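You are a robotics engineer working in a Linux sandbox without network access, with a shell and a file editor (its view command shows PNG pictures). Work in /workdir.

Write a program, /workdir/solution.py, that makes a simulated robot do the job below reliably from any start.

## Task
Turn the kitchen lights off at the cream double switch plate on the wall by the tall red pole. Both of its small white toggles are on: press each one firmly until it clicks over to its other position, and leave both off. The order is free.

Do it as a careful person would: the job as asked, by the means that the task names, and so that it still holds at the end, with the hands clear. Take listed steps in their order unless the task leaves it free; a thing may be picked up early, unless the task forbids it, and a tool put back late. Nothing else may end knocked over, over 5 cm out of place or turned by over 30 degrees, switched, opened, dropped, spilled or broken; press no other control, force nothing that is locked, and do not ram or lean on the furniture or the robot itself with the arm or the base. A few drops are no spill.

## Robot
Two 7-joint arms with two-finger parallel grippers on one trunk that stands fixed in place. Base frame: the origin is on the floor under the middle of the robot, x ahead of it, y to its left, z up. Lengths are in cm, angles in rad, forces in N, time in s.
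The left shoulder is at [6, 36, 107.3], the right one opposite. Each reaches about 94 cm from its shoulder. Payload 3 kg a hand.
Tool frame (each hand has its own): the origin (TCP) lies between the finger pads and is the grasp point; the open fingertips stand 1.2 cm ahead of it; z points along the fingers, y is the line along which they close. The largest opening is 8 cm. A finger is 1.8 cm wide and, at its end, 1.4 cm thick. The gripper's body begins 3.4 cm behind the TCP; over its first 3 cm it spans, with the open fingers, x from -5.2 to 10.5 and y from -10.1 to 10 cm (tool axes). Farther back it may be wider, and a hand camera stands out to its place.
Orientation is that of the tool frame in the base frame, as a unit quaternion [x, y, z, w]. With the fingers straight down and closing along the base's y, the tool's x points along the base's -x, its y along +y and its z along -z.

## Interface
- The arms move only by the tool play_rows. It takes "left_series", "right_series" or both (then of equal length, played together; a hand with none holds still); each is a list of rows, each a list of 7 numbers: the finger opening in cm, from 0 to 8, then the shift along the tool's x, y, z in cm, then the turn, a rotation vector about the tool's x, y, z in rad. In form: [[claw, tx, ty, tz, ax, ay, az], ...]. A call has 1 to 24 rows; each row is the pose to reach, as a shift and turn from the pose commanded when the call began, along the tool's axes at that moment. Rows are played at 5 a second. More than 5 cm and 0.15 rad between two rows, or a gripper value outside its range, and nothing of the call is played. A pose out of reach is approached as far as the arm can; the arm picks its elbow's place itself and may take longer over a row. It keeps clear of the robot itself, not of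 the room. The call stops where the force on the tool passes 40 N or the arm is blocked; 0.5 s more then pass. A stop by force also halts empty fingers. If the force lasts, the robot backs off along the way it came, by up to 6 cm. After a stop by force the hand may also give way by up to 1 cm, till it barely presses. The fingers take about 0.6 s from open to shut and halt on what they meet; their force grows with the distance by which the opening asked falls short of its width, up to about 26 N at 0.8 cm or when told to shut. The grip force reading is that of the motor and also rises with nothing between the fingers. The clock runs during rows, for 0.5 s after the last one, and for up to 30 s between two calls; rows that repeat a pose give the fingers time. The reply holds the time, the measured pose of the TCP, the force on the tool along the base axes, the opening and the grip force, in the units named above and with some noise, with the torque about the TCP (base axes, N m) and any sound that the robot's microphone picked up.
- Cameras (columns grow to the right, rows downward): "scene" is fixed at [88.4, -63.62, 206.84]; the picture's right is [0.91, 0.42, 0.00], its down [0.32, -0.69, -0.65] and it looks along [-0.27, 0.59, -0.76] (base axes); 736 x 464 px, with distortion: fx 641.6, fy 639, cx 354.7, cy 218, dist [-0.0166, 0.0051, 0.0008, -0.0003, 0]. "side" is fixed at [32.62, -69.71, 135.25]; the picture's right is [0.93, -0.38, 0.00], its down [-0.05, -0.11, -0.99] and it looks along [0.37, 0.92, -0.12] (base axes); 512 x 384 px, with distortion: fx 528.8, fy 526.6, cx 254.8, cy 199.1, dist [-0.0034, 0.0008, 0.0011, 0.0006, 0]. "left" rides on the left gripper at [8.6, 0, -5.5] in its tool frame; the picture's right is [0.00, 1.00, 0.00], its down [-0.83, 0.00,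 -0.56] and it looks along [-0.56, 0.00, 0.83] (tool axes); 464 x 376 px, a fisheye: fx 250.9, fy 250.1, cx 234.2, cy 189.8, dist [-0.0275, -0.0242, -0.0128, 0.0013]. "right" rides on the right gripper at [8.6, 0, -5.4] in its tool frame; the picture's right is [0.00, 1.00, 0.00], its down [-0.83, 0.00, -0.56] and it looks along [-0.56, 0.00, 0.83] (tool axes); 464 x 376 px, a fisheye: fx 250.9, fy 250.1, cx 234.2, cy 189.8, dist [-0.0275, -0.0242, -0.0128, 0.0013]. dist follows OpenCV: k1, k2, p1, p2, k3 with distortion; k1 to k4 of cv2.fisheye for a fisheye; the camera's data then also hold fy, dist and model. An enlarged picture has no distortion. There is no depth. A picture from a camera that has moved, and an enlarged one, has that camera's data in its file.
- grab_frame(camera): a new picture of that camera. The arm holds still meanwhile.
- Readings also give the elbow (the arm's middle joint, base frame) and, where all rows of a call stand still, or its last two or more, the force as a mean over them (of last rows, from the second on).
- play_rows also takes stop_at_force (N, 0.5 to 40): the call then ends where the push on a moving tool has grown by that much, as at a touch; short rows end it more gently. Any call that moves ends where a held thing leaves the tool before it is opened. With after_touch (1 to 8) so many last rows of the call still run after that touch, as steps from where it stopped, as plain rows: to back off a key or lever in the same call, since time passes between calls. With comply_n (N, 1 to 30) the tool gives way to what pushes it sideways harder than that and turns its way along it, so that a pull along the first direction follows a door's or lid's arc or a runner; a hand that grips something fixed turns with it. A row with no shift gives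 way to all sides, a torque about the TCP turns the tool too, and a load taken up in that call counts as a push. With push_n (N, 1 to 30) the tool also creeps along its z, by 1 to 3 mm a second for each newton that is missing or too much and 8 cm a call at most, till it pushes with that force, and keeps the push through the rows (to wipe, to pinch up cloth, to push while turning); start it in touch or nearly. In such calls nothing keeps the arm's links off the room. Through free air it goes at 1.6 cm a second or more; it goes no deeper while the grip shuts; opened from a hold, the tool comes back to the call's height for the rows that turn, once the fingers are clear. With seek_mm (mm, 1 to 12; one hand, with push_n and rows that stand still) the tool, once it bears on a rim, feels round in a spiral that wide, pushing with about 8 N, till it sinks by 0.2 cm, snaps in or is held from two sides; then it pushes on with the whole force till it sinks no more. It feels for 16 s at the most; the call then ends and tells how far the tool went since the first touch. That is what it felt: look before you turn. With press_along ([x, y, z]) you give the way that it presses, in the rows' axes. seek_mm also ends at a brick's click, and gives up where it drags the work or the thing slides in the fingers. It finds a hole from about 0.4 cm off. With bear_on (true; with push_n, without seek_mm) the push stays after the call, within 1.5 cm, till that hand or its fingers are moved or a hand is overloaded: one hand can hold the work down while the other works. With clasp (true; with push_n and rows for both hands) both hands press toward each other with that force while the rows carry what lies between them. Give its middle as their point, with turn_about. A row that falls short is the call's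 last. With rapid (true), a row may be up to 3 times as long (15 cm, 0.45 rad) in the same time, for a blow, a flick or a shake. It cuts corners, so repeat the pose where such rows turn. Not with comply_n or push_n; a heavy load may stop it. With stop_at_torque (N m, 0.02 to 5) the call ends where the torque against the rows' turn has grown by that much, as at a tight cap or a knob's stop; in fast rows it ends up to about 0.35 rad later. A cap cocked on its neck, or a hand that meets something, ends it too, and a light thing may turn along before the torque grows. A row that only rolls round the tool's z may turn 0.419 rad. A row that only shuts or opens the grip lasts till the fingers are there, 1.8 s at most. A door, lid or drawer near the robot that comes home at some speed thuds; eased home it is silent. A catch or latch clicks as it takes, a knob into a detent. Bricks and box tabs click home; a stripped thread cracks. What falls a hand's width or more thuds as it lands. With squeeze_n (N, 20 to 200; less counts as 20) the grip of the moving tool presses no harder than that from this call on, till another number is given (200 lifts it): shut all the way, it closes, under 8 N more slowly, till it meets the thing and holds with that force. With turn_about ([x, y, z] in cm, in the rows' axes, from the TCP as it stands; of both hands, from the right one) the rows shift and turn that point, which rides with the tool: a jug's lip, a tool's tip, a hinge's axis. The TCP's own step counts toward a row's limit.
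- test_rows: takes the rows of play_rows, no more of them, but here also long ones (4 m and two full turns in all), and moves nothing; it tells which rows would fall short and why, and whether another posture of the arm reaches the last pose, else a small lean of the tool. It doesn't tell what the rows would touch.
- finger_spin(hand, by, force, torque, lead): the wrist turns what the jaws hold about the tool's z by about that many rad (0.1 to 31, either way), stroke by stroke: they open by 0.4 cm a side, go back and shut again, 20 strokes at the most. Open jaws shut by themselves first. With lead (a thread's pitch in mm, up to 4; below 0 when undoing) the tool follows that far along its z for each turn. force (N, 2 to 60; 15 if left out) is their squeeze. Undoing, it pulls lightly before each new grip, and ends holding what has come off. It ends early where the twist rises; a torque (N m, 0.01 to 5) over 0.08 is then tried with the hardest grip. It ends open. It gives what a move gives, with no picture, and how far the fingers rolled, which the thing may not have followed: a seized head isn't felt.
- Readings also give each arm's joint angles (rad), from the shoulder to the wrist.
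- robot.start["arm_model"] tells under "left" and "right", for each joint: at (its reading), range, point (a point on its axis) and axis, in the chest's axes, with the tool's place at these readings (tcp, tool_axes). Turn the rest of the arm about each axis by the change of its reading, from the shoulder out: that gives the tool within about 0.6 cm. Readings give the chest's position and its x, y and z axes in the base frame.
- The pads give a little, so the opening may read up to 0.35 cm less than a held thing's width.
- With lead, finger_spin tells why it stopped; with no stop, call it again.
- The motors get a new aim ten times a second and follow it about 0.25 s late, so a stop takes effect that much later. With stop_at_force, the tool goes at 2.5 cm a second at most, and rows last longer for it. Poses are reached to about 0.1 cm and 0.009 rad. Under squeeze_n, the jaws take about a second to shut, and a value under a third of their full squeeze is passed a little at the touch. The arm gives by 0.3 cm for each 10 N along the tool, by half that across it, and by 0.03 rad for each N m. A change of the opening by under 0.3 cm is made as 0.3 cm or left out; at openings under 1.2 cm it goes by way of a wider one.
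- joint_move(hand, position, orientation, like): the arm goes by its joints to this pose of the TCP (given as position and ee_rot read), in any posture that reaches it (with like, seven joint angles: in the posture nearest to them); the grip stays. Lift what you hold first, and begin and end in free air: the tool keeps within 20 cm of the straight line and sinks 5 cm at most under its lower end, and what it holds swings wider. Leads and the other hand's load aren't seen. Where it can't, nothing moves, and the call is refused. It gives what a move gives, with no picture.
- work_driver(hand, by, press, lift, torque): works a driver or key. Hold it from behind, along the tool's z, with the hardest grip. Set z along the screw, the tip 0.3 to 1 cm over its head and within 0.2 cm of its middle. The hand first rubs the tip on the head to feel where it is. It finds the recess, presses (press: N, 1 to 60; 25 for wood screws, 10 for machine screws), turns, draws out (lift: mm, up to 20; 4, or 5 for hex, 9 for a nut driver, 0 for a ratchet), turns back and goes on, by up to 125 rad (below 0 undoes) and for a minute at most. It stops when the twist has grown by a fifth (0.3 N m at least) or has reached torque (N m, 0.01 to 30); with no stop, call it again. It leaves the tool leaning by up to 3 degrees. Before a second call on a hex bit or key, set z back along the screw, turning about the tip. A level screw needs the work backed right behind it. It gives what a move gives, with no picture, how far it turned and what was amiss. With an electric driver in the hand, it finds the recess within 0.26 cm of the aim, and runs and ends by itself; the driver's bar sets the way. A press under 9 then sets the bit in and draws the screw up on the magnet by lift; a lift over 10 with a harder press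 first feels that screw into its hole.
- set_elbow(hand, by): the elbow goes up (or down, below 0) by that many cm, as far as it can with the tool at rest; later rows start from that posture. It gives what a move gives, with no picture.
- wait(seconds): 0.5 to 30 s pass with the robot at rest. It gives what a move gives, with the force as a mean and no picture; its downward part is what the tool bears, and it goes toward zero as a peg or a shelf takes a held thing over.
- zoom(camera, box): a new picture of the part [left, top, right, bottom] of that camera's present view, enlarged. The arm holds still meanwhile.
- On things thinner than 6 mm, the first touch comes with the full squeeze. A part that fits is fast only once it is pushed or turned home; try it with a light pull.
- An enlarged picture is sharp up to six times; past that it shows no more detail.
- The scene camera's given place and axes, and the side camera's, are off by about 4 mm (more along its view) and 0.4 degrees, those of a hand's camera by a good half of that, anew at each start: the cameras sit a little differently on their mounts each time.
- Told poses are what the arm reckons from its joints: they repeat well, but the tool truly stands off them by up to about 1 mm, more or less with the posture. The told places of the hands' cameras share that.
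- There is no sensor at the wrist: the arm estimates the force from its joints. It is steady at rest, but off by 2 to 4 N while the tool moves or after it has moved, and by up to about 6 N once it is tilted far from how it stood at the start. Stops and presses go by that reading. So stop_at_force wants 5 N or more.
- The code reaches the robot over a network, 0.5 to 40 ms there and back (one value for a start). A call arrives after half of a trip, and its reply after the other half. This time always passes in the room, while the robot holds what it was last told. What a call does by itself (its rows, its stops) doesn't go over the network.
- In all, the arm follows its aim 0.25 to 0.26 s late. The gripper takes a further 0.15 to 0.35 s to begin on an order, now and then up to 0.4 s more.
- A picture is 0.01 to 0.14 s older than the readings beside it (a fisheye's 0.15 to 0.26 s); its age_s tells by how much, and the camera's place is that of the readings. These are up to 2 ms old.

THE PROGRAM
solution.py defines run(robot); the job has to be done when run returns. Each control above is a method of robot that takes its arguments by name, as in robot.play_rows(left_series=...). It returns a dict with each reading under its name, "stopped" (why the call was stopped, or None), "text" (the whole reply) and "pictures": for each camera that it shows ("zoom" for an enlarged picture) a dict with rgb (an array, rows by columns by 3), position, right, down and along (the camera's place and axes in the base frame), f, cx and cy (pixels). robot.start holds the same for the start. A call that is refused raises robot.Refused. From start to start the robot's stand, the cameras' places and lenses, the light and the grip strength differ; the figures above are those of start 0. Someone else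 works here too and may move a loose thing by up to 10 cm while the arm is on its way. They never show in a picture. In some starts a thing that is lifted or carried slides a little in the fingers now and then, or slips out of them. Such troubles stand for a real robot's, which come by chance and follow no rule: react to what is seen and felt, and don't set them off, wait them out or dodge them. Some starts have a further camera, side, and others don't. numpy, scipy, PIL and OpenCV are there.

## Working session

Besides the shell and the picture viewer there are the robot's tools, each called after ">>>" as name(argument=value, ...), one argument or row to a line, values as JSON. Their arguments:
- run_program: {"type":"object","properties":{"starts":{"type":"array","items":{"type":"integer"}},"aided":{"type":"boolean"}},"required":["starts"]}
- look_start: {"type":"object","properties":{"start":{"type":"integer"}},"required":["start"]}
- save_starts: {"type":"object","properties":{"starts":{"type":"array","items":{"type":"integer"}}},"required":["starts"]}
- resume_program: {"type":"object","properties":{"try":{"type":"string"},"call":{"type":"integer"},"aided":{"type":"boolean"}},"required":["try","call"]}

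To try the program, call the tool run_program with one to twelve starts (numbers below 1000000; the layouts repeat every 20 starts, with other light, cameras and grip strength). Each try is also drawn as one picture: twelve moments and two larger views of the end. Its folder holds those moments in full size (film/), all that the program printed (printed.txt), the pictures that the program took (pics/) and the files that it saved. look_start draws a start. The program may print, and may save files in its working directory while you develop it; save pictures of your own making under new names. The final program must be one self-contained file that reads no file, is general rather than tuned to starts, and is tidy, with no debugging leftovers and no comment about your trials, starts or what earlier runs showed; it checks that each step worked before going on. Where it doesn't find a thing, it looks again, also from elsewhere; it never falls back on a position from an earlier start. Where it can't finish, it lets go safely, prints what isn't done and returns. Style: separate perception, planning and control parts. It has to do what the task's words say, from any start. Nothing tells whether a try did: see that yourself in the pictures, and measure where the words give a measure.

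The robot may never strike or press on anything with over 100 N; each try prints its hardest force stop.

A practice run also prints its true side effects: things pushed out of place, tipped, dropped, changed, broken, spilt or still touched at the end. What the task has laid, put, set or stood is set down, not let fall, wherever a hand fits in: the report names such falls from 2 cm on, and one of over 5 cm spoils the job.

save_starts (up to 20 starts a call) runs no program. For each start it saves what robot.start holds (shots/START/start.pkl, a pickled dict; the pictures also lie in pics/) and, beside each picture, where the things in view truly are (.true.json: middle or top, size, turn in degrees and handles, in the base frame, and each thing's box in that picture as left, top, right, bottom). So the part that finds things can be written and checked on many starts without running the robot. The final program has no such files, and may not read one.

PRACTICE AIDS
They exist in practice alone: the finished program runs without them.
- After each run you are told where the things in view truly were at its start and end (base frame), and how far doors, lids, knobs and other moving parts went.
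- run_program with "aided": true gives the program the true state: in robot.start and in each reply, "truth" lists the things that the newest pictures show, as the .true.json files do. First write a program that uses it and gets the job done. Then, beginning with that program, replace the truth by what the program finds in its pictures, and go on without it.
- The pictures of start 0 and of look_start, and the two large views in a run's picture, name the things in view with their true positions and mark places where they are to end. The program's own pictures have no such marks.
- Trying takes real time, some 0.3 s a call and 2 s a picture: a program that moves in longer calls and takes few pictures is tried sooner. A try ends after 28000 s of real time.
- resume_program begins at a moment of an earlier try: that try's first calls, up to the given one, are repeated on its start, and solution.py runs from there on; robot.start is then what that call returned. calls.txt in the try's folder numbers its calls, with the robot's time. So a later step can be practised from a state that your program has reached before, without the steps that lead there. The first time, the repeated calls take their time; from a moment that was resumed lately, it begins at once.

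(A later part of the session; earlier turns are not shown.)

>>> run_program(
  starts=[71000,72101,73202,74303,75404,76505,77606,78707,79808,80909,81010,82111],
)

```text
start 71000: the program ran to its end; ended at 63 s after 50 calls; force stops 0; side effects: none; picture: runs/013_start71000/film.png
truly, at the start (base frame, cm): front kitchen light switch middle [77.3, 2.7, 109.4], turned to 25.0 degrees (shut -25.0, open 25.0); back kitchen light switch middle [80.5, -0.5, 109.4], turned to 25.0 degrees (shut -25.0, open 25.0); line laser middle [75.0, -26.2, 91.8], turned to 0.0 degrees (shut -80.0, open 60.0)
truly, at the end (base frame, cm): front kitchen light switch middle [77.3, 2.7, 108.6], turned to -25.0 degrees (shut -25.0, open 25.0); back kitchen light switch middle [80.5, -0.5, 108.6], turned to -25.0 degrees (shut -25.0, open 25.0); line laser middle [75.0, -26.2, 91.8], turned to 0.0 degrees (shut -80.0, open 60.0); laser bracket middle [84.1, -17.2, 90.1], slid to -0.0 (shut -20.0, open 79.0); bracket clamp knob middle [87.3, -20.8, 90.5], turned to -0.0 degrees (shut 0.0, open 120.0)
truly, parts that move: front kitchen light switch turns from -25 (shut) to 25 (open) degrees: 25 at the start, -25 to 25 on the way, -25 at the end; back kitchen light switch turns from -25 (shut) to 25 (open) degrees: 25 at the start, -25 to 25 on the way, -25 at the end; line laser turns from -80 (shut) to 60 (open) degrees: 0 at the start, 0 to 0 on the way, 0 at the end; laser switch turns from -25 (shut) to 25 (open) degrees: -25 at the start, -25 to -25 on the way, -25 at the end; laser bracket slides from -200 (shut) to 790 (open) mm: -0 at the start, -0 to -0 on the way, -0 at the end; bracket clamp knob turns from 0 (shut) to 120 (open) degrees: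 -0 at the start, -0 to -0 on the way, -0 at the end
The left toggle clicked and is seen off.
The right toggle clicked and is seen off.
Done: both toggles are off.

start 72101: the program ran to its end; ended at 62 s after 51 calls; force stops 0; side effects: none; picture: runs/013_start72101/film.png
truly, at the start (base frame, cm): front kitchen light switch middle [77.3, 9.8, 109.4], turned to 25.0 degrees (shut -25.0, open 25.0); back kitchen light switch middle [80.5, 6.6, 109.4], turned to 25.0 degrees (shut -25.0, open 25.0)
truly, at the end (base frame, cm): front kitchen light switch middle [77.3, 9.8, 108.6], turned to -25.0 degrees (shut -25.0, open 25.0); back kitchen light switch middle [80.5, 6.6, 108.6], turned to -25.0 degrees (shut -25.0, open 25.0); line laser middle [75.0, -19.2, 91.8], turned to 0.0 degrees (shut -80.0, open 60.0); laser bracket middle [84.1, -10.1, 90.1], slid to -0.0 (shut -20.0, open 79.0); bracket clamp knob middle [87.3, -13.7, 90.5], turned to -0.0 degrees (shut 0.0, open 120.0)
truly, parts that move: front kitchen light switch turns from -25 (shut) to 25 (open) degrees: 25 at the start, -25 to 25 on the way, -25 at the end; back kitchen light switch turns from -25 (shut) to 25 (open) degrees: 25 at the start, -25 to 25 on the way, -25 at the end; line laser turns from -80 (shut) to 60 (open) degrees: 0 at the start, 0 to 0 on the way, 0 at the end; laser bracket slides from -200 (shut) to 790 (open) mm: -0 at the start, -0 to -0 on the way, -0 at the end; bracket clamp knob turns from 0 (shut) to 120 (open) degrees: -0 at the start, -0 to -0 on the way, -0 at the end
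The left toggle clicked and is seen off.
The right toggle clicked and is seen off.
Done: both toggles are off.

start 73202: the program ran to its end; ended at 66 s after 50 calls; force stops 0; side effects: none; picture: runs/013_start73202/film.png
truly, at the start (base frame, cm): front kitchen light switch middle [84.3, 2.7, 109.4], turned to 25.0 degrees (shut -25.0, open 25.0); back kitchen light switch middle [87.6, -0.5, 109.4], turned to 25.0 degrees (shut -25.0, open 25.0)
truly, at the end (base frame, cm): front kitchen light switch middle [84.3, 2.7, 108.6], turned to -25.0 degrees (shut -25.0, open 25.0); back kitchen light switch middle [87.6, -0.5, 108.6], turned to -25.0 degrees (shut -25.0, open 25.0); line laser middle [82.1, -26.2, 91.8], turned to 0.0 degrees (shut -80.0, open 60.0); laser bracket middle [91.1, -17.2, 90.1], slid to -0.0 (shut -20.0, open 79.0); bracket clamp knob middle [94.3, -20.8, 90.5], turned to -0.0 degrees (shut 0.0, open 120.0)
truly, parts that move: front kitchen light switch turns from -25 (shut) to 25 (open) degrees: 25 at the start, -25 to 25 on the way, -25 at the end; back kitchen light switch turns from -25 (shut) to 25 (open) degrees: 25 at the start, -25 to 25 on the way, -25 at the end; line laser turns from -80 (shut) to 60 (open) degrees: 0 at the start, 0 to 0 on the way, 0 at the end; laser bracket slides from -200 (shut) to 790 (open) mm: -0 at the start, -0 to -0 on the way, -0 at the end; bracket clamp knob turns from 0 (shut) to 120 (open) degrees: -0 at the start, -0 to -0 on the way, -0 at the end
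The left toggle clicked and is seen off.
The right toggle clicked and is seen off.
Done: both toggles are off.

start 74303: the program ran to its end; ended at 58 s after 46 calls; force stops 0; side effects: none; picture: runs/013_start74303/film.png
truly, at the start (base frame, cm): front kitchen light switch middle [80.8, 6.3, 109.4], turned to 25.0 degrees (shut -25.0, open 25.0); back kitchen light switch middle [84.1, 3.0, 109.4], turned to 25.0 degrees (shut -25.0, open 25.0); laser switch middle [79.0, -22.2, 97.2], turned to -25.0 degrees (shut -25.0, open 25.0); line laser middle [78.6, -22.7, 91.8], turned to 0.0 degrees (shut -80.0, open 60.0)
truly, at the end (base frame, cm): front kitchen light switch middle [80.8, 6.3, 108.6], turned to -25.0 degrees (shut -25.0, open 25.0); back kitchen light switch middle [84.1, 3.0, 108.6], turned to -25.0 degrees (shut -25.0, open 25.0); laser switch middle [79.0, -22.2, 97.2], turned to -25.0 degrees (shut -25.0, open 25.0); line laser middle [78.6, -22.7, 91.8], turned to 0.0 degrees (shut -80.0, open 60.0); laser bracket middle [87.6, -13.7, 90.1], slid to -0.0 (shut -20.0, open 79.0); bracket clamp knob middle [90.8, -17.3, 90.5], turned to -0.0 degrees (shut 0.0, open 120.0)
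truly, parts that move: front kitchen light switch turns from -25 (shut) to 25 (open) degrees: 25 at the start, -25 to 25 on the way, -25 at the end; back kitchen light switch turns from -25 (shut) to 25 (open) degrees: 25 at the start, -25 to 25 on the way, -25 at the end; laser switch turns from -25 (shut) to 25 (open) degrees: -25 at the start, -25 to -25 on the way, -25 at the end; line laser turns from -80 (shut) to 60 (open) degrees: 0 at the start, 0 to 0 on the way, 0 at the end; laser bracket slides from -200 (shut) to 790 (open) mm: -0 at the start, -0 to -0 on the way, -0 at the end; bracket clamp knob turns from 0 (shut) to 120 (open) degrees: -0 at the start, -0 to -0 on the way, -0 at the end
The left toggle clicked and is seen off.
The right toggle clicked and is seen off.
Done: both toggles are off.

start 75404: the program ran to its end; ended at 61 s after 49 calls; force stops 0; side effects: none; picture: runs/013_start75404/film.png
truly, at the start (base frame, cm): front kitchen light switch middle [77.3, 2.7, 109.4], turned to 25.0 degrees (shut -25.0, open 25.0); back kitchen light switch middle [80.5, -0.5, 109.4], turned to 25.0 degrees (shut -25.0, open 25.0)
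truly, at the end (base frame, cm): front kitchen light switch middle [77.3, 2.7, 108.6], turned to -25.0 degrees (shut -25.0, open 25.0); back kitchen light switch middle [80.5, -0.5, 108.6], turned to -24.9 degrees (shut -25.0, open 25.0); line laser middle [75.0, -26.2, 91.8], turned to 0.0 degrees (shut -80.0, open 60.0); laser bracket middle [84.1, -17.2, 90.1], slid to -0.0 (shut -20.0, open 79.0); bracket clamp knob middle [87.3, -20.8, 90.5], turned to -0.0 degrees (shut 0.0, open 120.0)
truly, parts that move: front kitchen light switch turns from -25 (shut) to 25 (open) degrees: 25 at the start, -25 to 25 on the way, -25 at the end; back kitchen light switch turns from -25 (shut) to 25 (open) degrees: 25 at the start, -24.9 to 25 on the way, -24.9 at the end; line laser turns from -80 (shut) to 60 (open) degrees: 0 at the start, 0 to 0 on the way, 0 at the end; laser bracket slides from -200 (shut) to 790 (open) mm: -0 at the start, -0 to -0 on the way, -0 at the end; bracket clamp knob turns from 0 (shut) to 120 (open) degrees: -0 at the start, -0 to -0 on the way, -0 at the end
The left toggle clicked and is seen off.
The right toggle clicked and is seen off.
Done: both toggles are off.

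start 76505: the program ran to its end; ended at 61 s after 45 calls; force stops 0; side effects: none; picture: runs/013_start76505/film.png
truly, at the start (base frame, cm): front kitchen light switch middle [77.3, 9.8, 109.4], turned to 25.0 degrees (shut -25.0, open 25.0); back kitchen light switch middle [80.5, 6.6, 109.4], turned to 25.0 degrees (shut -25.0, open 25.0); laser switch middle [75.5, -18.7, 97.2], turned to -25.0 degrees (shut -25.0, open 25.0)
truly, at the end (base frame, cm): front kitchen light switch middle [77.3, 9.8, 108.6], turned to -25.0 degrees (shut -25.0, open 25.0); back kitchen light switch middle [80.5, 6.6, 108.6], turned to -24.9 degrees (shut -25.0, open 25.0); laser switch middle [75.5, -18.7, 97.2], turned to -25.0 degrees (shut -25.0, open 25.0); line laser middle [75.0, -19.2, 91.8], turned to 0.0 degrees (shut -80.0, open 60.0); laser bracket middle [84.1, -10.1, 90.1], slid to -0.0 (shut -20.0, open 79.0); bracket clamp knob middle [87.3, -13.7, 90.5], turned to -0.0 degrees (shut 0.0, open 120.0)
truly, parts that move: front kitchen light switch turns from -25 (shut) to 25 (open) degrees: 25 at the start, -25 to 25 on the way, -25 at the end; back kitchen light switch turns from -25 (shut) to 25 (open) degrees: 25 at the start, -24.9 to 25 on the way, -24.9 at the end; laser switch turns from -25 (shut) to 25 (open) degrees: -25 at the start, -25 to -25 on the way, -25 at the end; line laser turns from -80 (shut) to 60 (open) degrees: 0 at the start, 0 to 0 on the way, 0 at the end; laser bracket slides from -200 (shut) to 790 (open) mm: -0 at the start, -0 to -0 on the way, -0 at the end; bracket clamp knob turns from 0 (shut) to 120 (open) degrees: -0 at the start, -0 to -0 on the way, -0 at the end
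The left toggle clicked and is seen off.
The right toggle clicked and is seen off.
Done: both toggles are off.

start 77606: the program ran to its end; ended at 63 s after 50 calls; force stops 0; side effects: none; picture: runs/013_start77606/film.png
truly, at the start (base frame, cm): front kitchen light switch middle [84.3, 2.7, 109.4], turned to 25.0 degrees (shut -25.0, open 25.0); back kitchen light switch middle [87.6, -0.5, 109.4], turned to 25.0 degrees (shut -25.0, open 25.0)
truly, at the end (base frame, cm): front kitchen light switch middle [84.3, 2.7, 108.6], turned to -25.0 degrees (shut -25.0, open 25.0); back kitchen light switch middle [87.6, -0.5, 108.6], turned to -25.0 degrees (shut -25.0, open 25.0); line laser middle [82.1, -26.3, 91.8], turned to 0.0 degrees (shut -80.0, open 60.0); laser bracket middle [91.1, -17.2, 90.1], slid to -0.0 (shut -20.0, open 79.0); bracket clamp knob middle [94.3, -20.8, 90.5], turned to -0.0 degrees (shut 0.0, open 120.0)
truly, parts that move: front kitchen light switch turns from -25 (shut) to 25 (open) degrees: 25 at the start, -25 to 25 on the way, -25 at the end; back kitchen light switch turns from -25 (shut) to 25 (open) degrees: 25 at the start, -25 to 25 on the way, -25 at the end; line laser turns from -80 (shut) to 60 (open) degrees: 0 at the start, 0 to 0 on the way, 0 at the end; laser bracket slides from -200 (shut) to 790 (open) mm: -0 at the start, -0 to -0 on the way, -0 at the end; bracket clamp knob turns from 0 (shut) to 120 (open) degrees: -0 at the start, -0 to -0 on the way, -0 at the end
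The left toggle clicked and is seen off.
The right toggle clicked and is seen off.
Done: both toggles are off.

start 78707: the program ran to its end; ended at 64 s after 50 calls; force stops 0; side effects: none; picture: runs/013_start78707/film.png
truly, at the start (base frame, cm): front kitchen light switch middle [80.8, 6.3, 109.4], turned to 25.0 degrees (shut -25.0, open 25.0); back kitchen light switch middle [84.1, 3.0, 109.4], turned to 25.0 degrees (shut -25.0, open 25.0); laser switch middle [79.0, -22.2, 97.2], turned to -25.0 degrees (shut -25.0, open 25.0); line laser middle [78.6, -22.7, 91.8], turned to 0.0 degrees (shut -80.0, open 60.0)
truly, at the end (base frame, cm): front kitchen light switch middle [80.8, 6.3, 108.6], turned to -25.0 degrees (shut -25.0, open 25.0); back kitchen light switch middle [84.1, 3.0, 108.6], turned to -25.0 degrees (shut -25.0, open 25.0); laser switch middle [79.0, -22.2, 97.2], turned to -25.0 degrees (shut -25.0, open 25.0); line laser middle [78.6, -22.7, 91.8], turned to 0.0 degrees (shut -80.0, open 60.0); laser bracket middle [87.6, -13.7, 90.1], slid to -0.0 (shut -20.0, open 79.0); bracket clamp knob middle [90.8, -17.3, 90.5], turned to -0.0 degrees (shut 0.0, open 120.0)
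truly, parts that move: front kitchen light switch turns from -25 (shut) to 25 (open) degrees: 25 at the start, -25 to 25 on the way, -25 at the end; back kitchen light switch turns from -25 (shut) to 25 (open) degrees: 25 at the start, -25 to 25 on the way, -25 at the end; laser switch turns from -25 (shut) to 25 (open) degrees: -25 at the start, -25 to -25 on the way, -25 at the end; line laser turns from -80 (shut) to 60 (open) degrees: 0 at the start, 0 to 0 on the way, 0 at the end; laser bracket slides from -200 (shut) to 790 (open) mm: -0 at the start, -0 to -0 on the way, -0 at the end; bracket clamp knob turns from 0 (shut) to 120 (open) degrees: -0 at the start, -0 to -0 on the way, -0 at the end
The left toggle clicked and is seen off.
The right toggle clicked and is seen off.
Done: both toggles are off.

start 79808: the program ran to its end; ended at 63 s after 51 calls; force stops 0; side effects: none; picture: runs/013_start79808/film.png
truly, at the start (base frame, cm): front kitchen light switch middle [77.3, 2.7, 109.4], turned to 25.0 degrees (shut -25.0, open 25.0); back kitchen light switch middle [80.5, -0.5, 109.4], turned to 25.0 degrees (shut -25.0, open 25.0)
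truly, at the end (base frame, cm): front kitchen light switch middle [77.3, 2.7, 108.6], turned to -24.9 degrees (shut -25.0, open 25.0); back kitchen light switch middle [80.5, -0.5, 108.6], turned to -25.0 degrees (shut -25.0, open 25.0); line laser middle [75.0, -26.2, 91.8], turned to 0.0 degrees (shut -80.0, open 60.0); laser bracket middle [84.1, -17.2, 90.1], slid to -0.0 (shut -20.0, open 79.0); bracket clamp knob middle [87.3, -20.8, 90.5], turned to -0.0 degrees (shut 0.0, open 120.0)
truly, parts that move: front kitchen light switch turns from -25 (shut) to 25 (open) degrees: 25 at the start, -24.9 to 25 on the way, -24.9 at the end; back kitchen light switch turns from -25 (shut) to 25 (open) degrees: 25 at the start, -25 to 25 on the way, -25 at the end; line laser turns from -80 (shut) to 60 (open) degrees: 0 at the start, 0 to 0 on the way, 0 at the end; laser bracket slides from -200 (shut) to 790 (open) mm: -0 at the start, -0 to -0 on the way, -0 at the end; bracket clamp knob turns from 0 (shut) to 120 (open) degrees: -0 at the start, -0 to -0 on the way, -0 at the end
The left toggle clicked and is seen off.
The right toggle clicked and is seen off.
Done: both toggles are off.

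start 80909: the program ran to its end; ended at 63 s after 50 calls; force stops 0; side effects: none; picture: runs/013_start80909/film.png
truly, at the start (base frame, cm): front kitchen light switch middle [77.3, 9.8, 109.4], turned to 25.0 degrees (shut -25.0, open 25.0); back kitchen light switch middle [80.5, 6.6, 109.4], turned to 25.0 degrees (shut -25.0, open 25.0); line laser middle [75.0, -19.2, 91.8], turned to 0.0 degrees (shut -80.0, open 60.0)
truly, at the end (base frame, cm): front kitchen light switch middle [77.3, 9.8, 108.6], turned to -25.0 degrees (shut -25.0, open 25.0); back kitchen light switch middle [80.5, 6.6, 108.6], turned to -25.0 degrees (shut -25.0, open 25.0); line laser middle [75.0, -19.2, 91.8], turned to 0.0 degrees (shut -80.0, open 60.0); laser bracket middle [84.1, -10.1, 90.1], slid to -0.0 (shut -20.0, open 79.0); bracket clamp knob middle [87.3, -13.7, 90.5], turned to -0.0 degrees (shut 0.0, open 120.0)
truly, parts that move: front kitchen light switch turns from -25 (shut) to 25 (open) degrees: 25 at the start, -25 to 25 on the way, -25 at the end; back kitchen light switch turns from -25 (shut) to 25 (open) degrees: 25 at the start, -25 to 25 on the way, -25 at the end; line laser turns from -80 (shut) to 60 (open) degrees: 0 at the start, 0 to 0 on the way, 0 at the end; laser bracket slides from -200 (shut) to 790 (open) mm: -0 at the start, -0 to -0 on the way, -0 at the end; bracket clamp knob turns from 0 (shut) to 120 (open) degrees: -0 at the start, -0 to -0 on the way, -0 at the end
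The left toggle clicked and is seen off.
The right toggle clicked and is seen off.
Done: both toggles are off.

start 81010: the program ran to its end; ended at 57 s after 48 calls; force stops 0; side effects: none; picture: runs/013_start81010/film.png
truly, at the start (base frame, cm): front kitchen light switch middle [84.3, 2.7, 109.4], turned to 25.0 degrees (shut -25.0, open 25.0); back kitchen light switch middle [87.6, -0.5, 109.4], turned to 25.0 degrees (shut -25.0, open 25.0)
truly, at the end (base frame, cm): front kitchen light switch middle [84.3, 2.7, 108.6], turned to -25.0 degrees (shut -25.0, open 25.0); back kitchen light switch middle [87.6, -0.5, 108.6], turned to -25.0 degrees (shut -25.0, open 25.0); laser switch middle [82.6, -25.8, 97.2], turned to -25.0 degrees (shut -25.0, open 25.0); line laser middle [82.1, -26.2, 91.8], turned to 0.0 degrees (shut -80.0, open 60.0); laser bracket middle [91.1, -17.2, 90.1], slid to -0.0 (shut -20.0, open 79.0); bracket clamp knob middle [94.3, -20.8, 90.5], turned to -0.0 degrees (shut 0.0, open 120.0)
truly, parts that move: front kitchen light switch turns from -25 (shut) to 25 (open) degrees: 25 at the start, -25 to 25 on the way, -25 at the end; back kitchen light switch turns from -25 (shut) to 25 (open) degrees: 25 at the start, -25 to 25 on the way, -25 at the end; laser switch turns from -25 (shut) to 25 (open) degrees: -25 at the start, -25 to -25 on the way, -25 at the end; line laser turns from -80 (shut) to 60 (open) degrees: 0 at the start, 0 to 0 on the way, 0 at the end; laser bracket slides from -200 (shut) to 790 (open) mm: -0 at the start, -0 to -0 on the way, -0 at the end; bracket clamp knob turns from 0 (shut) to 120 (open) degrees: -0 at the start, -0 to -0 on the way, -0 at the end
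The left toggle clicked and is seen off.
The right toggle clicked and is seen off.
Done: both toggles are off.

start 82111: the program ran to its end; ended at 63 s after 49 calls; force stops 0; side effects: none; picture: runs/013_start82111/film.png
truly, at the start (base frame, cm): front kitchen light switch middle [80.8, 6.3, 109.4], turned to 25.0 degrees (shut -25.0, open 25.0); back kitchen light switch middle [84.1, 3.0, 109.4], turned to 25.0 degrees (shut -25.0, open 25.0)
truly, at the end (base frame, cm): front kitchen light switch middle [80.8, 6.3, 108.6], turned to -24.9 degrees (shut -25.0, open 25.0); back kitchen light switch middle [84.1, 3.0, 108.6], turned to -25.0 degrees (shut -25.0, open 25.0); line laser middle [78.6, -22.7, 91.8], turned to 0.0 degrees (shut -80.0, open 60.0); laser bracket middle [87.6, -13.7, 90.1], slid to -0.0 (shut -20.0, open 79.0); bracket clamp knob middle [90.8, -17.3, 90.5], turned to -0.0 degrees (shut 0.0, open 120.0)
truly, parts that move: front kitchen light switch turns from -25 (shut) to 25 (open) degrees: 25 at the start, -24.9 to 25 on the way, -24.9 at the end; back kitchen light switch turns from -25 (shut) to 25 (open) degrees: 25 at the start, -25 to 25 on the way, -25 at the end; laser switch turns from -25 (shut) to 25 (open) degrees: -25 at the start, -25 to -25 on the way, -25 at the end; line laser turns from -80 (shut) to 60 (open) degrees: 0 at the start, 0 to 0 on the way, 0 at the end; laser bracket slides from -200 (shut) to 790 (open) mm: -0 at the start, -0 to -0 on the way, -0 at the end; bracket clamp knob turns from 0 (shut) to 120 (open) degrees: -0 at the start, -0 to -0 on the way, -0 at the end
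The left toggle clicked and is seen off.
The right toggle clicked and is seen off.
Done: both toggles are off.
```

```bash
cd /workdir && cmp solution.py dev/clean.py && wc solution.py && cat solution.py
```

```text
  502  2717 21953 solution.py
"""Turn the lights off at the double switch plate beside the red pole.

The pole is found by its colour, and a hand's camera searches the wall round it for the
plate, which is then measured by its outline. For each toggle the shut fingers feel for
the plate's face, stand off it a little and press the toggle over till it clicks; a
picture then confirms it. Lengths are in cm, angles in rad, forces in N.
"""
import itertools
from dataclasses import dataclass

import cv2
import numpy as np
from scipy import ndimage
from scipy.optimize import least_squares
from scipy.spatial.transform import Rotation

UP = np.array([0.0, 0.0, 1.0])

# A two-gang toggle plate.
PLATE_HALF = np.array([5.68, 5.58])     # half width, half height
TOGGLE_PITCH = 4.6
TOGGLES = {"left": -TOGGLE_PITCH / 2, "right": TOGGLE_PITCH / 2}
TIP_RISE, TIP_OUT = 0.75, 1.6           # a toggle's tip, from its pivot in the plate's face
USUAL_HEIGHT = 115.0                    # where the search for a wall switch begins

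# The gripper, from its TCP.
FINGERTIP = 1.2                         # ahead
FINGER = 1.4                            # across, with the jaws shut
BODY_SIDE = 5.2                         # on the side without the camera

# Half the width of an enlarged picture, on the wall.
SEARCH_SPAN = 18.0
CLOSE_SPAN = 8.5

HUE_WEIGHT = 2.5                        # hue parts plate from wall where they are equally bright

PRESS_GAPS = (0.65, 0.45, 0.8)          # fingertips off the face, attempt by attempt
TOUCH_FORCE = 7.0
PRESS_FORCE = 32.0


class Failure(Exception):
    """A step did not work, and the job can't go on."""


def unit(vectors):
    return vectors / np.linalg.norm(vectors, axis=-1, keepdims=True)


def heading(vector):
    return np.arctan2(vector[1], vector[0])


# ---------------------------------------------------------------- perception

class View:
    """A picture together with the camera that took it."""

    def __init__(self, picture):
        self.rgb = np.asarray(picture["rgb"])
        self.shade = np.log(self.rgb.mean(axis=2, dtype=np.float32) + 8)
        self.hue = HUE_WEIGHT * np.log((self.rgb[..., 1] + 8.0) / (self.rgb[..., 0] + 8.0))
        self.origin = np.asarray(picture["position"], float)
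        self.axes = np.array([picture[k] for k in ("right", "down", "along")], float)
        self.matrix = np.array([[picture["f"], 0, picture["cx"]],
                                [0, picture.get("fy", picture["f"]), picture["cy"]],
                                [0, 0, 1]], float)
        self.dist = np.asarray(picture.get("dist", np.zeros(5)), float)
        self.lens = cv2.fisheye if picture.get("model") == "fisheye" else cv2

    def rays(self, pixels):
        """Unit directions, in the base frame, through these pixels."""
        pixels = np.array(pixels, float).reshape(-1, 1, 2)
        flat = self.lens.undistortPoints(pixels, self.matrix, self.dist).reshape(-1, 2)
        return unit(np.c_[flat, np.ones(len(flat))] @ self.axes)

    def pixels(self, points):
        """Where these points of the base frame lie in the picture."""
        local = (np.reshape(points, (-1, 1, 3)) - self.origin) @ self.axes.T
        zero = np.zeros(3)
        found = self.lens.projectPoints(local, zero, zero, self.matrix, self.dist)[0]
        return found.reshape(*np.shape(points)[:-1], 2)

    def sample(self, image, points):
        """Values, at these points, of an image as large as the picture."""
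        u, v = np.moveaxis(self.pixels(points), -1, 0)
        return ndimage.map_coordinates(image, (v, u), order=1, mode="nearest")

    def box_round(self, points):
        """The part of the picture that holds these points; None if that is next to nothing."""
        pixels, size = self.pixels(points), self.rgb.shape[1::-1]
        low, high = np.clip([pixels.min(axis=0), pixels.max(axis=0)], 0, size).astype(int)
        if np.min((points - self.origin) @ self.axes[2]) <= 0 or np.min(high - low) < 20:
            return None
        return [*low.tolist(), *high.tolist()]


@dataclass
class Plate:
    """An upright plane: the middle of its face, and the heading that looks straight at it."""
    centre: np.ndarray
    yaw: float

    @property
    def axes(self):
        """Rows: to the right along the wall, up, and out of the wall."""
        c, s = np.cos(self.yaw), np.sin(self.yaw)
        return np.array([[s, -c, 0], UP, [-c, -s, 0]])

    def at(self, right, up, out):
        return self.centre + np.stack(np.broadcast_arrays(right, up, out), axis=-1) @ self.axes

    def local(self, points):
        return (points - self.centre) @ self.axes.T

    def hit(self, origin, rays):
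        """Where rays meet the plane of the face, as (right, up)."""
        origin, rays = self.local(origin), rays @ self.axes.T
        return origin[:2] - rays[:, :2] * origin[2] / rays[:, 2:]


def meet(origins, rays):
    """The point nearest to some lines."""
    across = [np.eye(len(ray)) - np.outer(ray, ray) for ray in rays]
    pulls = sum(a @ origin for a, origin in zip(across, origins))
    return np.linalg.lstsq(sum(across), pulls, rcond=None)[0]


def pole_bearing(view):
    """The level direction to the tallest red, slim, upright thing in view, or None."""
    red, green, blue = view.rgb.astype(float).transpose(2, 0, 1)
    labels = ndimage.label((red > 2.3 * np.maximum(green, blue)) & (red > 45))[0]
    tallest, bearing = 0.15, None
    for label in np.nonzero(np.bincount(labels.ravel())[1:] > 60)[0] + 1:
        rays = view.rays(np.argwhere(labels == label)[:, ::-1])
        level = unit(np.median(unit(rays[:, :2]), axis=0))
        height = np.ptp(np.arcsin(rays[:, 2]))
        width = 3.5 * np.std(rays[:, :2] @ [-level[1], level[0]])
        if height > max(tallest, 3 * width):
            tallest, bearing = height, level
    return bearing


def find_pole(views):
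    """The pole's (x, y), where the bearings of most cameras cross, or None."""
    sights = [(view.origin[:2], pole_bearing(view)) for view in views]
    sights = [sight for sight in sights if sight[1] is not None]
    best = []
    for pair in itertools.combinations(sights, 2):
        if abs(pair[0][1] @ pair[1][1]) < np.cos(0.25):
            point = meet(*zip(*pair))
            agreeing = [(o, b) for o, b in sights if np.linalg.norm(unit(point - o) - b) < 0.04]
            best = max(best, agreeing, key=len)
    return meet(*zip(*best)) if len(best) >= 2 else None


def lone_spots(view, most=10, radius=20):
    """Small marks that stand alone on an even ground, as pairs of a ray and a strength."""
    gx, gy = (ndimage.gaussian_filter(view.shade, 1.5, order=o) for o in ((0, 1), (1, 0)))
    xx, xy, yy = (ndimage.gaussian_filter(p, 6.0) for p in (gx * gx, gx * gy, gy * gy))
    corner = np.sqrt(np.maximum((xx + yy) / 2 - np.hypot((xx - yy) / 2, xy), 0))
    peaks = (corner == ndimage.maximum_filter(corner, 2 * radius)) & (corner > 0.005)
    v, u = np.add(np.nonzero(peaks[radius:-radius, radius:-radius]), radius)
    turn = np.linspace(0, 2 * np.pi, 24, endpoint=False)
    du, dv = np.round([radius * np.cos(turn), radius * np.sin(turn)]).astype(int)
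    ring = ndimage.gaussian_filter(view.shade, 1.5)[v[:, None] + dv, u[:, None] + du]
    uneven = ring.std(axis=1)
    strength = corner[v, u] / (uneven + 0.03) * (uneven < 0.15)
    return [(view.rays([u[i], v[i]])[0], strength[i])
            for i in np.argsort(-strength)[:most] if strength[i] > 0]


def guess_plates(view, pole):
    """Plates near the pole whose toggles may be a pair of spots, the likeliest first."""
    guesses = []
    for (a, first), (b, second) in itertools.combinations(lone_spots(view), 2):
        if a[2] * b[2] < 0.01:
            continue
        # Two toggles are level with each other and a known way apart: that gives the range.
        a, b = a / abs(a[2]), b / abs(b[2])
        sight = (a + b) / 2 * TOGGLE_PITCH / np.linalg.norm(a - b)
        inward = unit(np.cross(UP, a - b))
        inward *= np.sign(inward @ sight)
        centre = view.origin + sight + TIP_OUT / 2 * inward
        facing = inward @ unit(sight) > 0.5
        if facing and np.linalg.norm(sight) > 25 and np.linalg.norm(centre[:2] - pole) < 45:
            guesses.append((min(first, second), Plate(centre, heading(inward))))
    return [plate for _, plate in sorted(guesses, key=lambda guess: -guess[0])]


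def trace_side(view, plate, outward, reach):
    """Rays to two points of the sharpest straight edge near a side, and how clear it is."""
    run = np.linspace(0, 1, 41)
    offsets = np.arange(-reach - 1, reach + 1, 0.05)
    strip = ((PLATE_HALF @ np.abs(outward) + offsets)[:, None, None] * outward
             + 1.4 * (run[:, None] - 0.5) * PLATE_HALF * outward[::-1])
    points = plate.at(strip[..., 0], strip[..., 1], 0)
    colour = np.stack([view.sample(ndimage.gaussian_filter(image, 1.0), points)
                       for image in (view.shade, view.hue)], axis=-1)
    change = ndimage.gaussian_filter1d(colour, 1.0, axis=0, order=1)
    change -= ndimage.gaussian_filter1d(change, 5.0, axis=0)
    near = np.nonzero(np.abs(offsets) <= reach)[0]
    first, last = (grid.ravel() for grid in np.meshgrid(near, near))
    rows = np.round(first[:, None] + (last - first)[:, None] * run).astype(int)
    lines = change[rows, np.arange(len(run))]
    strength = np.linalg.norm(lines.mean(axis=1), axis=1)
    best = strength.argmax()
    clearness = strength[best] / (np.linalg.norm(lines[best].std(axis=0)) + 0.002)
    return unit(points[[first[best], last[best]], [0, -1]] - view.origin), clearness


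def outline_misfit(plate, origin, edges):
    """How far the traced edges lie outside this plate's sides."""
    return np.concatenate([plate.hit(origin, rays) @ side - PLATE_HALF @ np.abs(side)
                           for side, rays, _ in edges])


def fit_plate(view, guess):
    """The plate, with four sides and two toggles, that the view shows near a guess, or None."""
    def cost(x, start, edges):
        misfit = outline_misfit(Plate(x[:3], x[3]), view.origin, edges)
        return np.r_[misfit, (x - start) * [0.02, 0.02, 0.02, 0.3]]

    sides = np.array([[1, 0], [0, 1], [-1, 0], [0, -1]])
    plate = guess
    for reach in (1.8, 1.0, 0.4):
        edges = [(side, *trace_side(view, plate, side, reach)) for side in sides]
        start = np.r_[plate.centre, plate.yaw]
        x = least_squares(cost, start, args=(start, edges), loss="soft_l1", f_scale=0.1).x
        plate = Plate(x[:3], x[3])
    clearness = min(edge[2] for edge in edges)
    misfit = np.abs(outline_misfit(plate, view.origin, edges)).max()
    standout = min(max(tip_standout(view, plate, across)) for across in TOGGLES.values())
    return plate if clearness > 0.8 and misfit < 0.3 and standout > 3.0 else None


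def tip_standout(view, plate, across):
    """How much sharper than the bare face it is where a toggle's tip would be: (up, down)."""
    detail = np.abs(ndimage.gaussian_laplace(view.shade, 2.0))
    right, up = np.meshgrid(np.linspace(-0.5, 0.5, 21), np.linspace(-0.3, 0.3, 13))
    bare = np.median([view.sample(detail, plate.at(6 * right, 2 * up + z, 0)) for z in (-4, 4)])
    tips = (plate.at(across + right, up + z, TIP_OUT) for z in (TIP_RISE, -TIP_RISE))
    return [view.sample(detail, tip).mean() / (bare + 1e-4) for tip in tips]


def toggle_lean(view, plate, across):
    """1 for a toggle that points up, -1 for one that points down, 0 if that isn't clear."""
    up, down = tip_standout(view, plate, across)
    return int(up > 1.8 * down) - int(down > 1.8 * up)


# ------------------------------------------------------------------ planning

def choose_hand(pole):
    return "right" if pole[1] < 0 else "left"


def gazing_axes(yaw):
    """Fingers slanted down so far that the hand's camera looks almost level, this way."""
    return Rotation.from_euler("yz", [np.pi / 2 + 0.75, yaw]).as_matrix()


def lookout_place(home):
    """A place drawn back from where a hand began, so that it has room to turn."""
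    return home + [-10, 0, 0]


def survey_poses(home, pole):
    """Poses drawn back from where a hand began, with its camera facing the pole."""
    for back, aside, rise in ((4, 0, 6), (8, 14, 12), (10, 4, 0)):
        place = home + [-back, np.sign(home[1]) * aside, rise]
        yield place, gazing_axes(heading(pole - place[:2]))


def survey_patches(origin, pole):
    """Overlapping patches round the pole that face the camera, the likeliest first."""
    middle = Plate(np.r_[pole, USUAL_HEIGHT], heading(pole - origin[:2]))
    grid = itertools.product(SEARCH_SPAN * np.arange(-2, 3), repeat=2)
    for right, up in sorted(grid, key=lambda cell: np.hypot(cell[0], 1.5 * cell[1])):
        yield Plate(middle.at(right, up, 0), middle.yaw)


def working_axes(plate, pole):
    """Fingers square to the wall, one over the other, and the camera away from the pole."""
    beside = plate.local(np.r_[pole, plate.centre[2]])[0]
    if abs(beside) < TOGGLE_PITCH / 2 + BODY_SIDE + 3:
        raise Failure("the pole leaves the hand no room at the plate")
    x, z = -np.sign(beside) * plate.axes[0], -plate.axes[2]
    return np.c_[x, np.cross(z, x), z]


def turning_pose(plate, axes):
    """A pose far out from the wall, turned past its heading and with the fingers still low.

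    By way of it the wrist stays bent; through a straight wrist the arm may fold into a
    posture that does not reach the plate.
    """
    past = Rotation.from_rotvec(0.5 * np.sign(plate.yaw - heading(plate.centre)) * UP)
    low = Rotation.from_rotvec(-0.4 * plate.axes[0])
    return plate.at(0, 18, 32), (past * low).as_matrix() @ axes


def far_place(plate):
    """A place well clear of the wall that has the plate in view."""
    return plate.at(0, 7, 20)


def near_place(plate):
    """A place level with the toggles, from where their lean is plain to see."""
    return plate.at(0, 0, 11)


def ready_place(plate, across, lean, gap):
    """Fingertips this far off the face, just beside a toggle on the side that it leans to."""
    return plate.at(across, lean * (FINGER + TIP_RISE + 1.15), FINGERTIP + gap)


# ------------------------------------------------------------------- control

class Arm:
    """One arm, which moves with its fingers shut, and its camera."""

    def __init__(self, robot, hand):
        self.robot, self.hand, self.reply = robot, hand, robot.start
        self.home = self.position

    @property
    def position(self):
        return np.array(self.reply[self.hand + "_position"], float)

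    @property
    def axes(self):
        return Rotation.from_quat(self.reply[self.hand + "_ee_rot"]).as_matrix()

    @property
    def force(self):
        return np.array(self.reply[self.hand + "_contact_force"], float)

    def shift(self, way, step=2.0, turn=(0, 0, 0), **stops):
        """Go straight from the commanded pose; gives the reason of a stop, or None."""
        whole = np.r_[way @ self.axes, turn]
        wanted = max(np.linalg.norm(way) / step, np.linalg.norm(turn) / 0.08)
        count = int(np.clip(np.ceil(wanted), 1, 24))
        rows = [[0.0, *(whole * k / count).tolist()] for k in range(1, count + 1)]
        self.reply = self.robot.play_rows(**{self.hand + "_series": rows}, **stops)
        return self.reply["stopped"]

    def move_toward(self, position, axes, step=2.0):
        """Go toward a pose through free air; tells whether the tool got there."""
        for _ in range(3):
            turn = Rotation.from_matrix(self.axes.T @ axes).as_rotvec()
            stopped = self.shift(position - self.position, step, turn)
            if stopped:
                raise Failure(f"the {self.hand} arm was stopped on its way: {stopped}")
            turned = Rotation.from_matrix(self.axes.T @ axes).magnitude()
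            if np.linalg.norm(position - self.position) < 0.3 and turned < 0.03:
                return True
        return False

    def move_to(self, position, axes, step=2.0):
        if not self.move_toward(position, axes, step):
            raise Failure(f"the {self.hand} arm does not reach {np.round(position, 1)}")

    def look(self):
        """A picture from the hand's camera, once the arm has settled."""
        self.reply = self.robot.wait(seconds=0.5)
        return View(self.robot.grab_frame(camera=self.hand)["pictures"][self.hand])

    def zoom(self, view, plate, span):
        """The present view enlarged round a plate's middle; None if that is out of view."""
        box = view.box_round(plate.at([-span, -span, span, span], [-span, span, -span, span], 0))
        return box and View(self.robot.zoom(camera=self.hand, box=box)["pictures"]["zoom"])


def feel_face(arm, plate):
    """Creep to the plate till the fingertips touch; gives how far out its face truly lies."""
    for _ in range(4):
        stopped = arm.shift(-1.0 * plate.axes[2], step=0.05, stop_at_force=TOUCH_FORCE)
        out = plate.local(arm.position)[2] - FINGERTIP
        if stopped and out < 1.0:
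            return out
        if out < -1.2:
            break
    raise Failure("the plate's face is not felt where it was seen")


def press_over(arm, way):
    """Press along a unit vector in small steps till it clicks; tells whether it did."""
    resting = arm.force
    for length in [1.2] + [0.15] * 12:
        stopped = arm.shift(length * way, step=0.1)
        if "click" in str(arm.reply.get("heard")):
            return True
        if stopped or (resting - arm.force) @ way > PRESS_FORCE:
            break
    return False


def back_off(arm, plate, distance):
    """Draw the hand straight out from the wall till it is at least this far off."""
    arm.shift(max(0, distance - plate.local(arm.position)[2]) * plate.axes[2], step=1.0)


def flip(arm, plate, axes, across, lean, gap):
    """Press one toggle over with the fingertips this far off the face; tells if it clicked."""
    arm.move_to(ready_place(plate, across, lean, 3.0), axes)
    arm.move_to(ready_place(plate, across, lean, 1.3), axes, step=0.5)
    face = feel_face(arm, plate)
    arm.move_to(ready_place(plate, across, lean, face + gap), axes, step=0.3)
    clicked = press_over(arm, -lean * UP)
    back_off(arm, plate, 5)
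    return clicked


# ------------------------------------------------------------------- the job

def locate_pole(robot, arms):
    """The pole's (x, y); where the first pictures don't give it, both hands look about."""
    views = [View(picture) for picture in robot.start["pictures"].values()]
    yaws = [0.0, -0.5, 0.5]
    while (pole := find_pole(views)) is None:
        if not yaws:
            raise Failure("the red pole was not found")
        yaw = yaws.pop(0)
        for arm in arms.values():
            arm.move_toward(lookout_place(arm.home), arm.axes)
            arm.move_toward(lookout_place(arm.home), gazing_axes(yaw))
            views.append(arm.look())
    return pole


def locate_plate(arm, pole):
    """Search the wall round the pole, patch by patch and from place after place."""
    for pose in survey_poses(arm.home, pole):
        arm.move_toward(*pose)
        wide = arm.look()
        for patch in survey_patches(wide.origin, pole):
            part = arm.zoom(wide, patch, SEARCH_SPAN)
            for guess in guess_plates(part, pole)[:2] if part else []:
                close = arm.zoom(wide, guess, CLOSE_SPAN)
                if close and (plate := fit_plate(close, guess)):
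                    return plate
    raise Failure("the switch plate was not found")


def sightings(arm, plate, place, axes):
    """The plate as measured anew, with the view of it: from a place, then from beside it."""
    for aside, out in ((0, 0), (2, 3), (-1, 8)):
        arm.move_to(place + aside * axes[:, 0] - out * axes[:, 2], axes)
        close = arm.zoom(arm.look(), plate, CLOSE_SPAN)
        if close and (seen := fit_plate(close, plate)):
            yield seen, close
    raise Failure("the plate and its toggles can't be made out from near by")


def read_toggles(arm, plate, axes):
    """The plate as measured from near by, and the way that each of its toggles leans."""
    for seen, close in sightings(arm, plate, near_place(plate), axes):
        leans = {name: toggle_lean(close, seen, across) for name, across in TOGGLES.items()}
        if all(leans.values()):
            return seen, leans


def approach(arm, plate, pole):
    """Bring the hand square before the plate; gives the plate as measured from there."""
    axes = working_axes(plate, pole)
    arm.move_toward(*turning_pose(plate, axes))
    return next(sightings(arm, plate, far_place(plate), axes))[0]


def turn_off(arm, plate, pole, still_on):
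    """Press each toggle to its other position; names leave still_on as that is seen done."""
    axes = working_axes(plate, pole)
    plate, on = read_toggles(arm, plate, axes)
    for name, across in TOGGLES.items():
        for gap in PRESS_GAPS:
            if name in still_on:
                clicked = flip(arm, plate, axes, across, on[name], gap)
                _, leans = read_toggles(arm, plate, axes)
                still_on[:] = [other for other in TOGGLES if leans[other] == on[other]]
                print(f"The {name} toggle {'clicked' if clicked else 'did not click'} "
                      f"and is seen {'on' if name in still_on else 'off'}.")
    arm.move_to(far_place(plate), axes)


def run(robot):
    arms = {hand: Arm(robot, hand) for hand in ("left", "right")}
    still_on, plate = list(TOGGLES), None
    try:
        pole = locate_pole(robot, arms)
        arm = arms[choose_hand(pole)]
        plate = locate_plate(arm, pole)
        plate = approach(arm, plate, pole)
        turn_off(arm, plate, pole, still_on)
    except (Failure, robot.Refused) as reason:
        print(f"Stopped: {reason}.")
        if plate:
            back_off(arm, plate, 15)
    for name in still_on:
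        print(f"Not done: the {name} toggle is not seen off.")
    if not still_on:
        print("Done: both toggles are off.")
```

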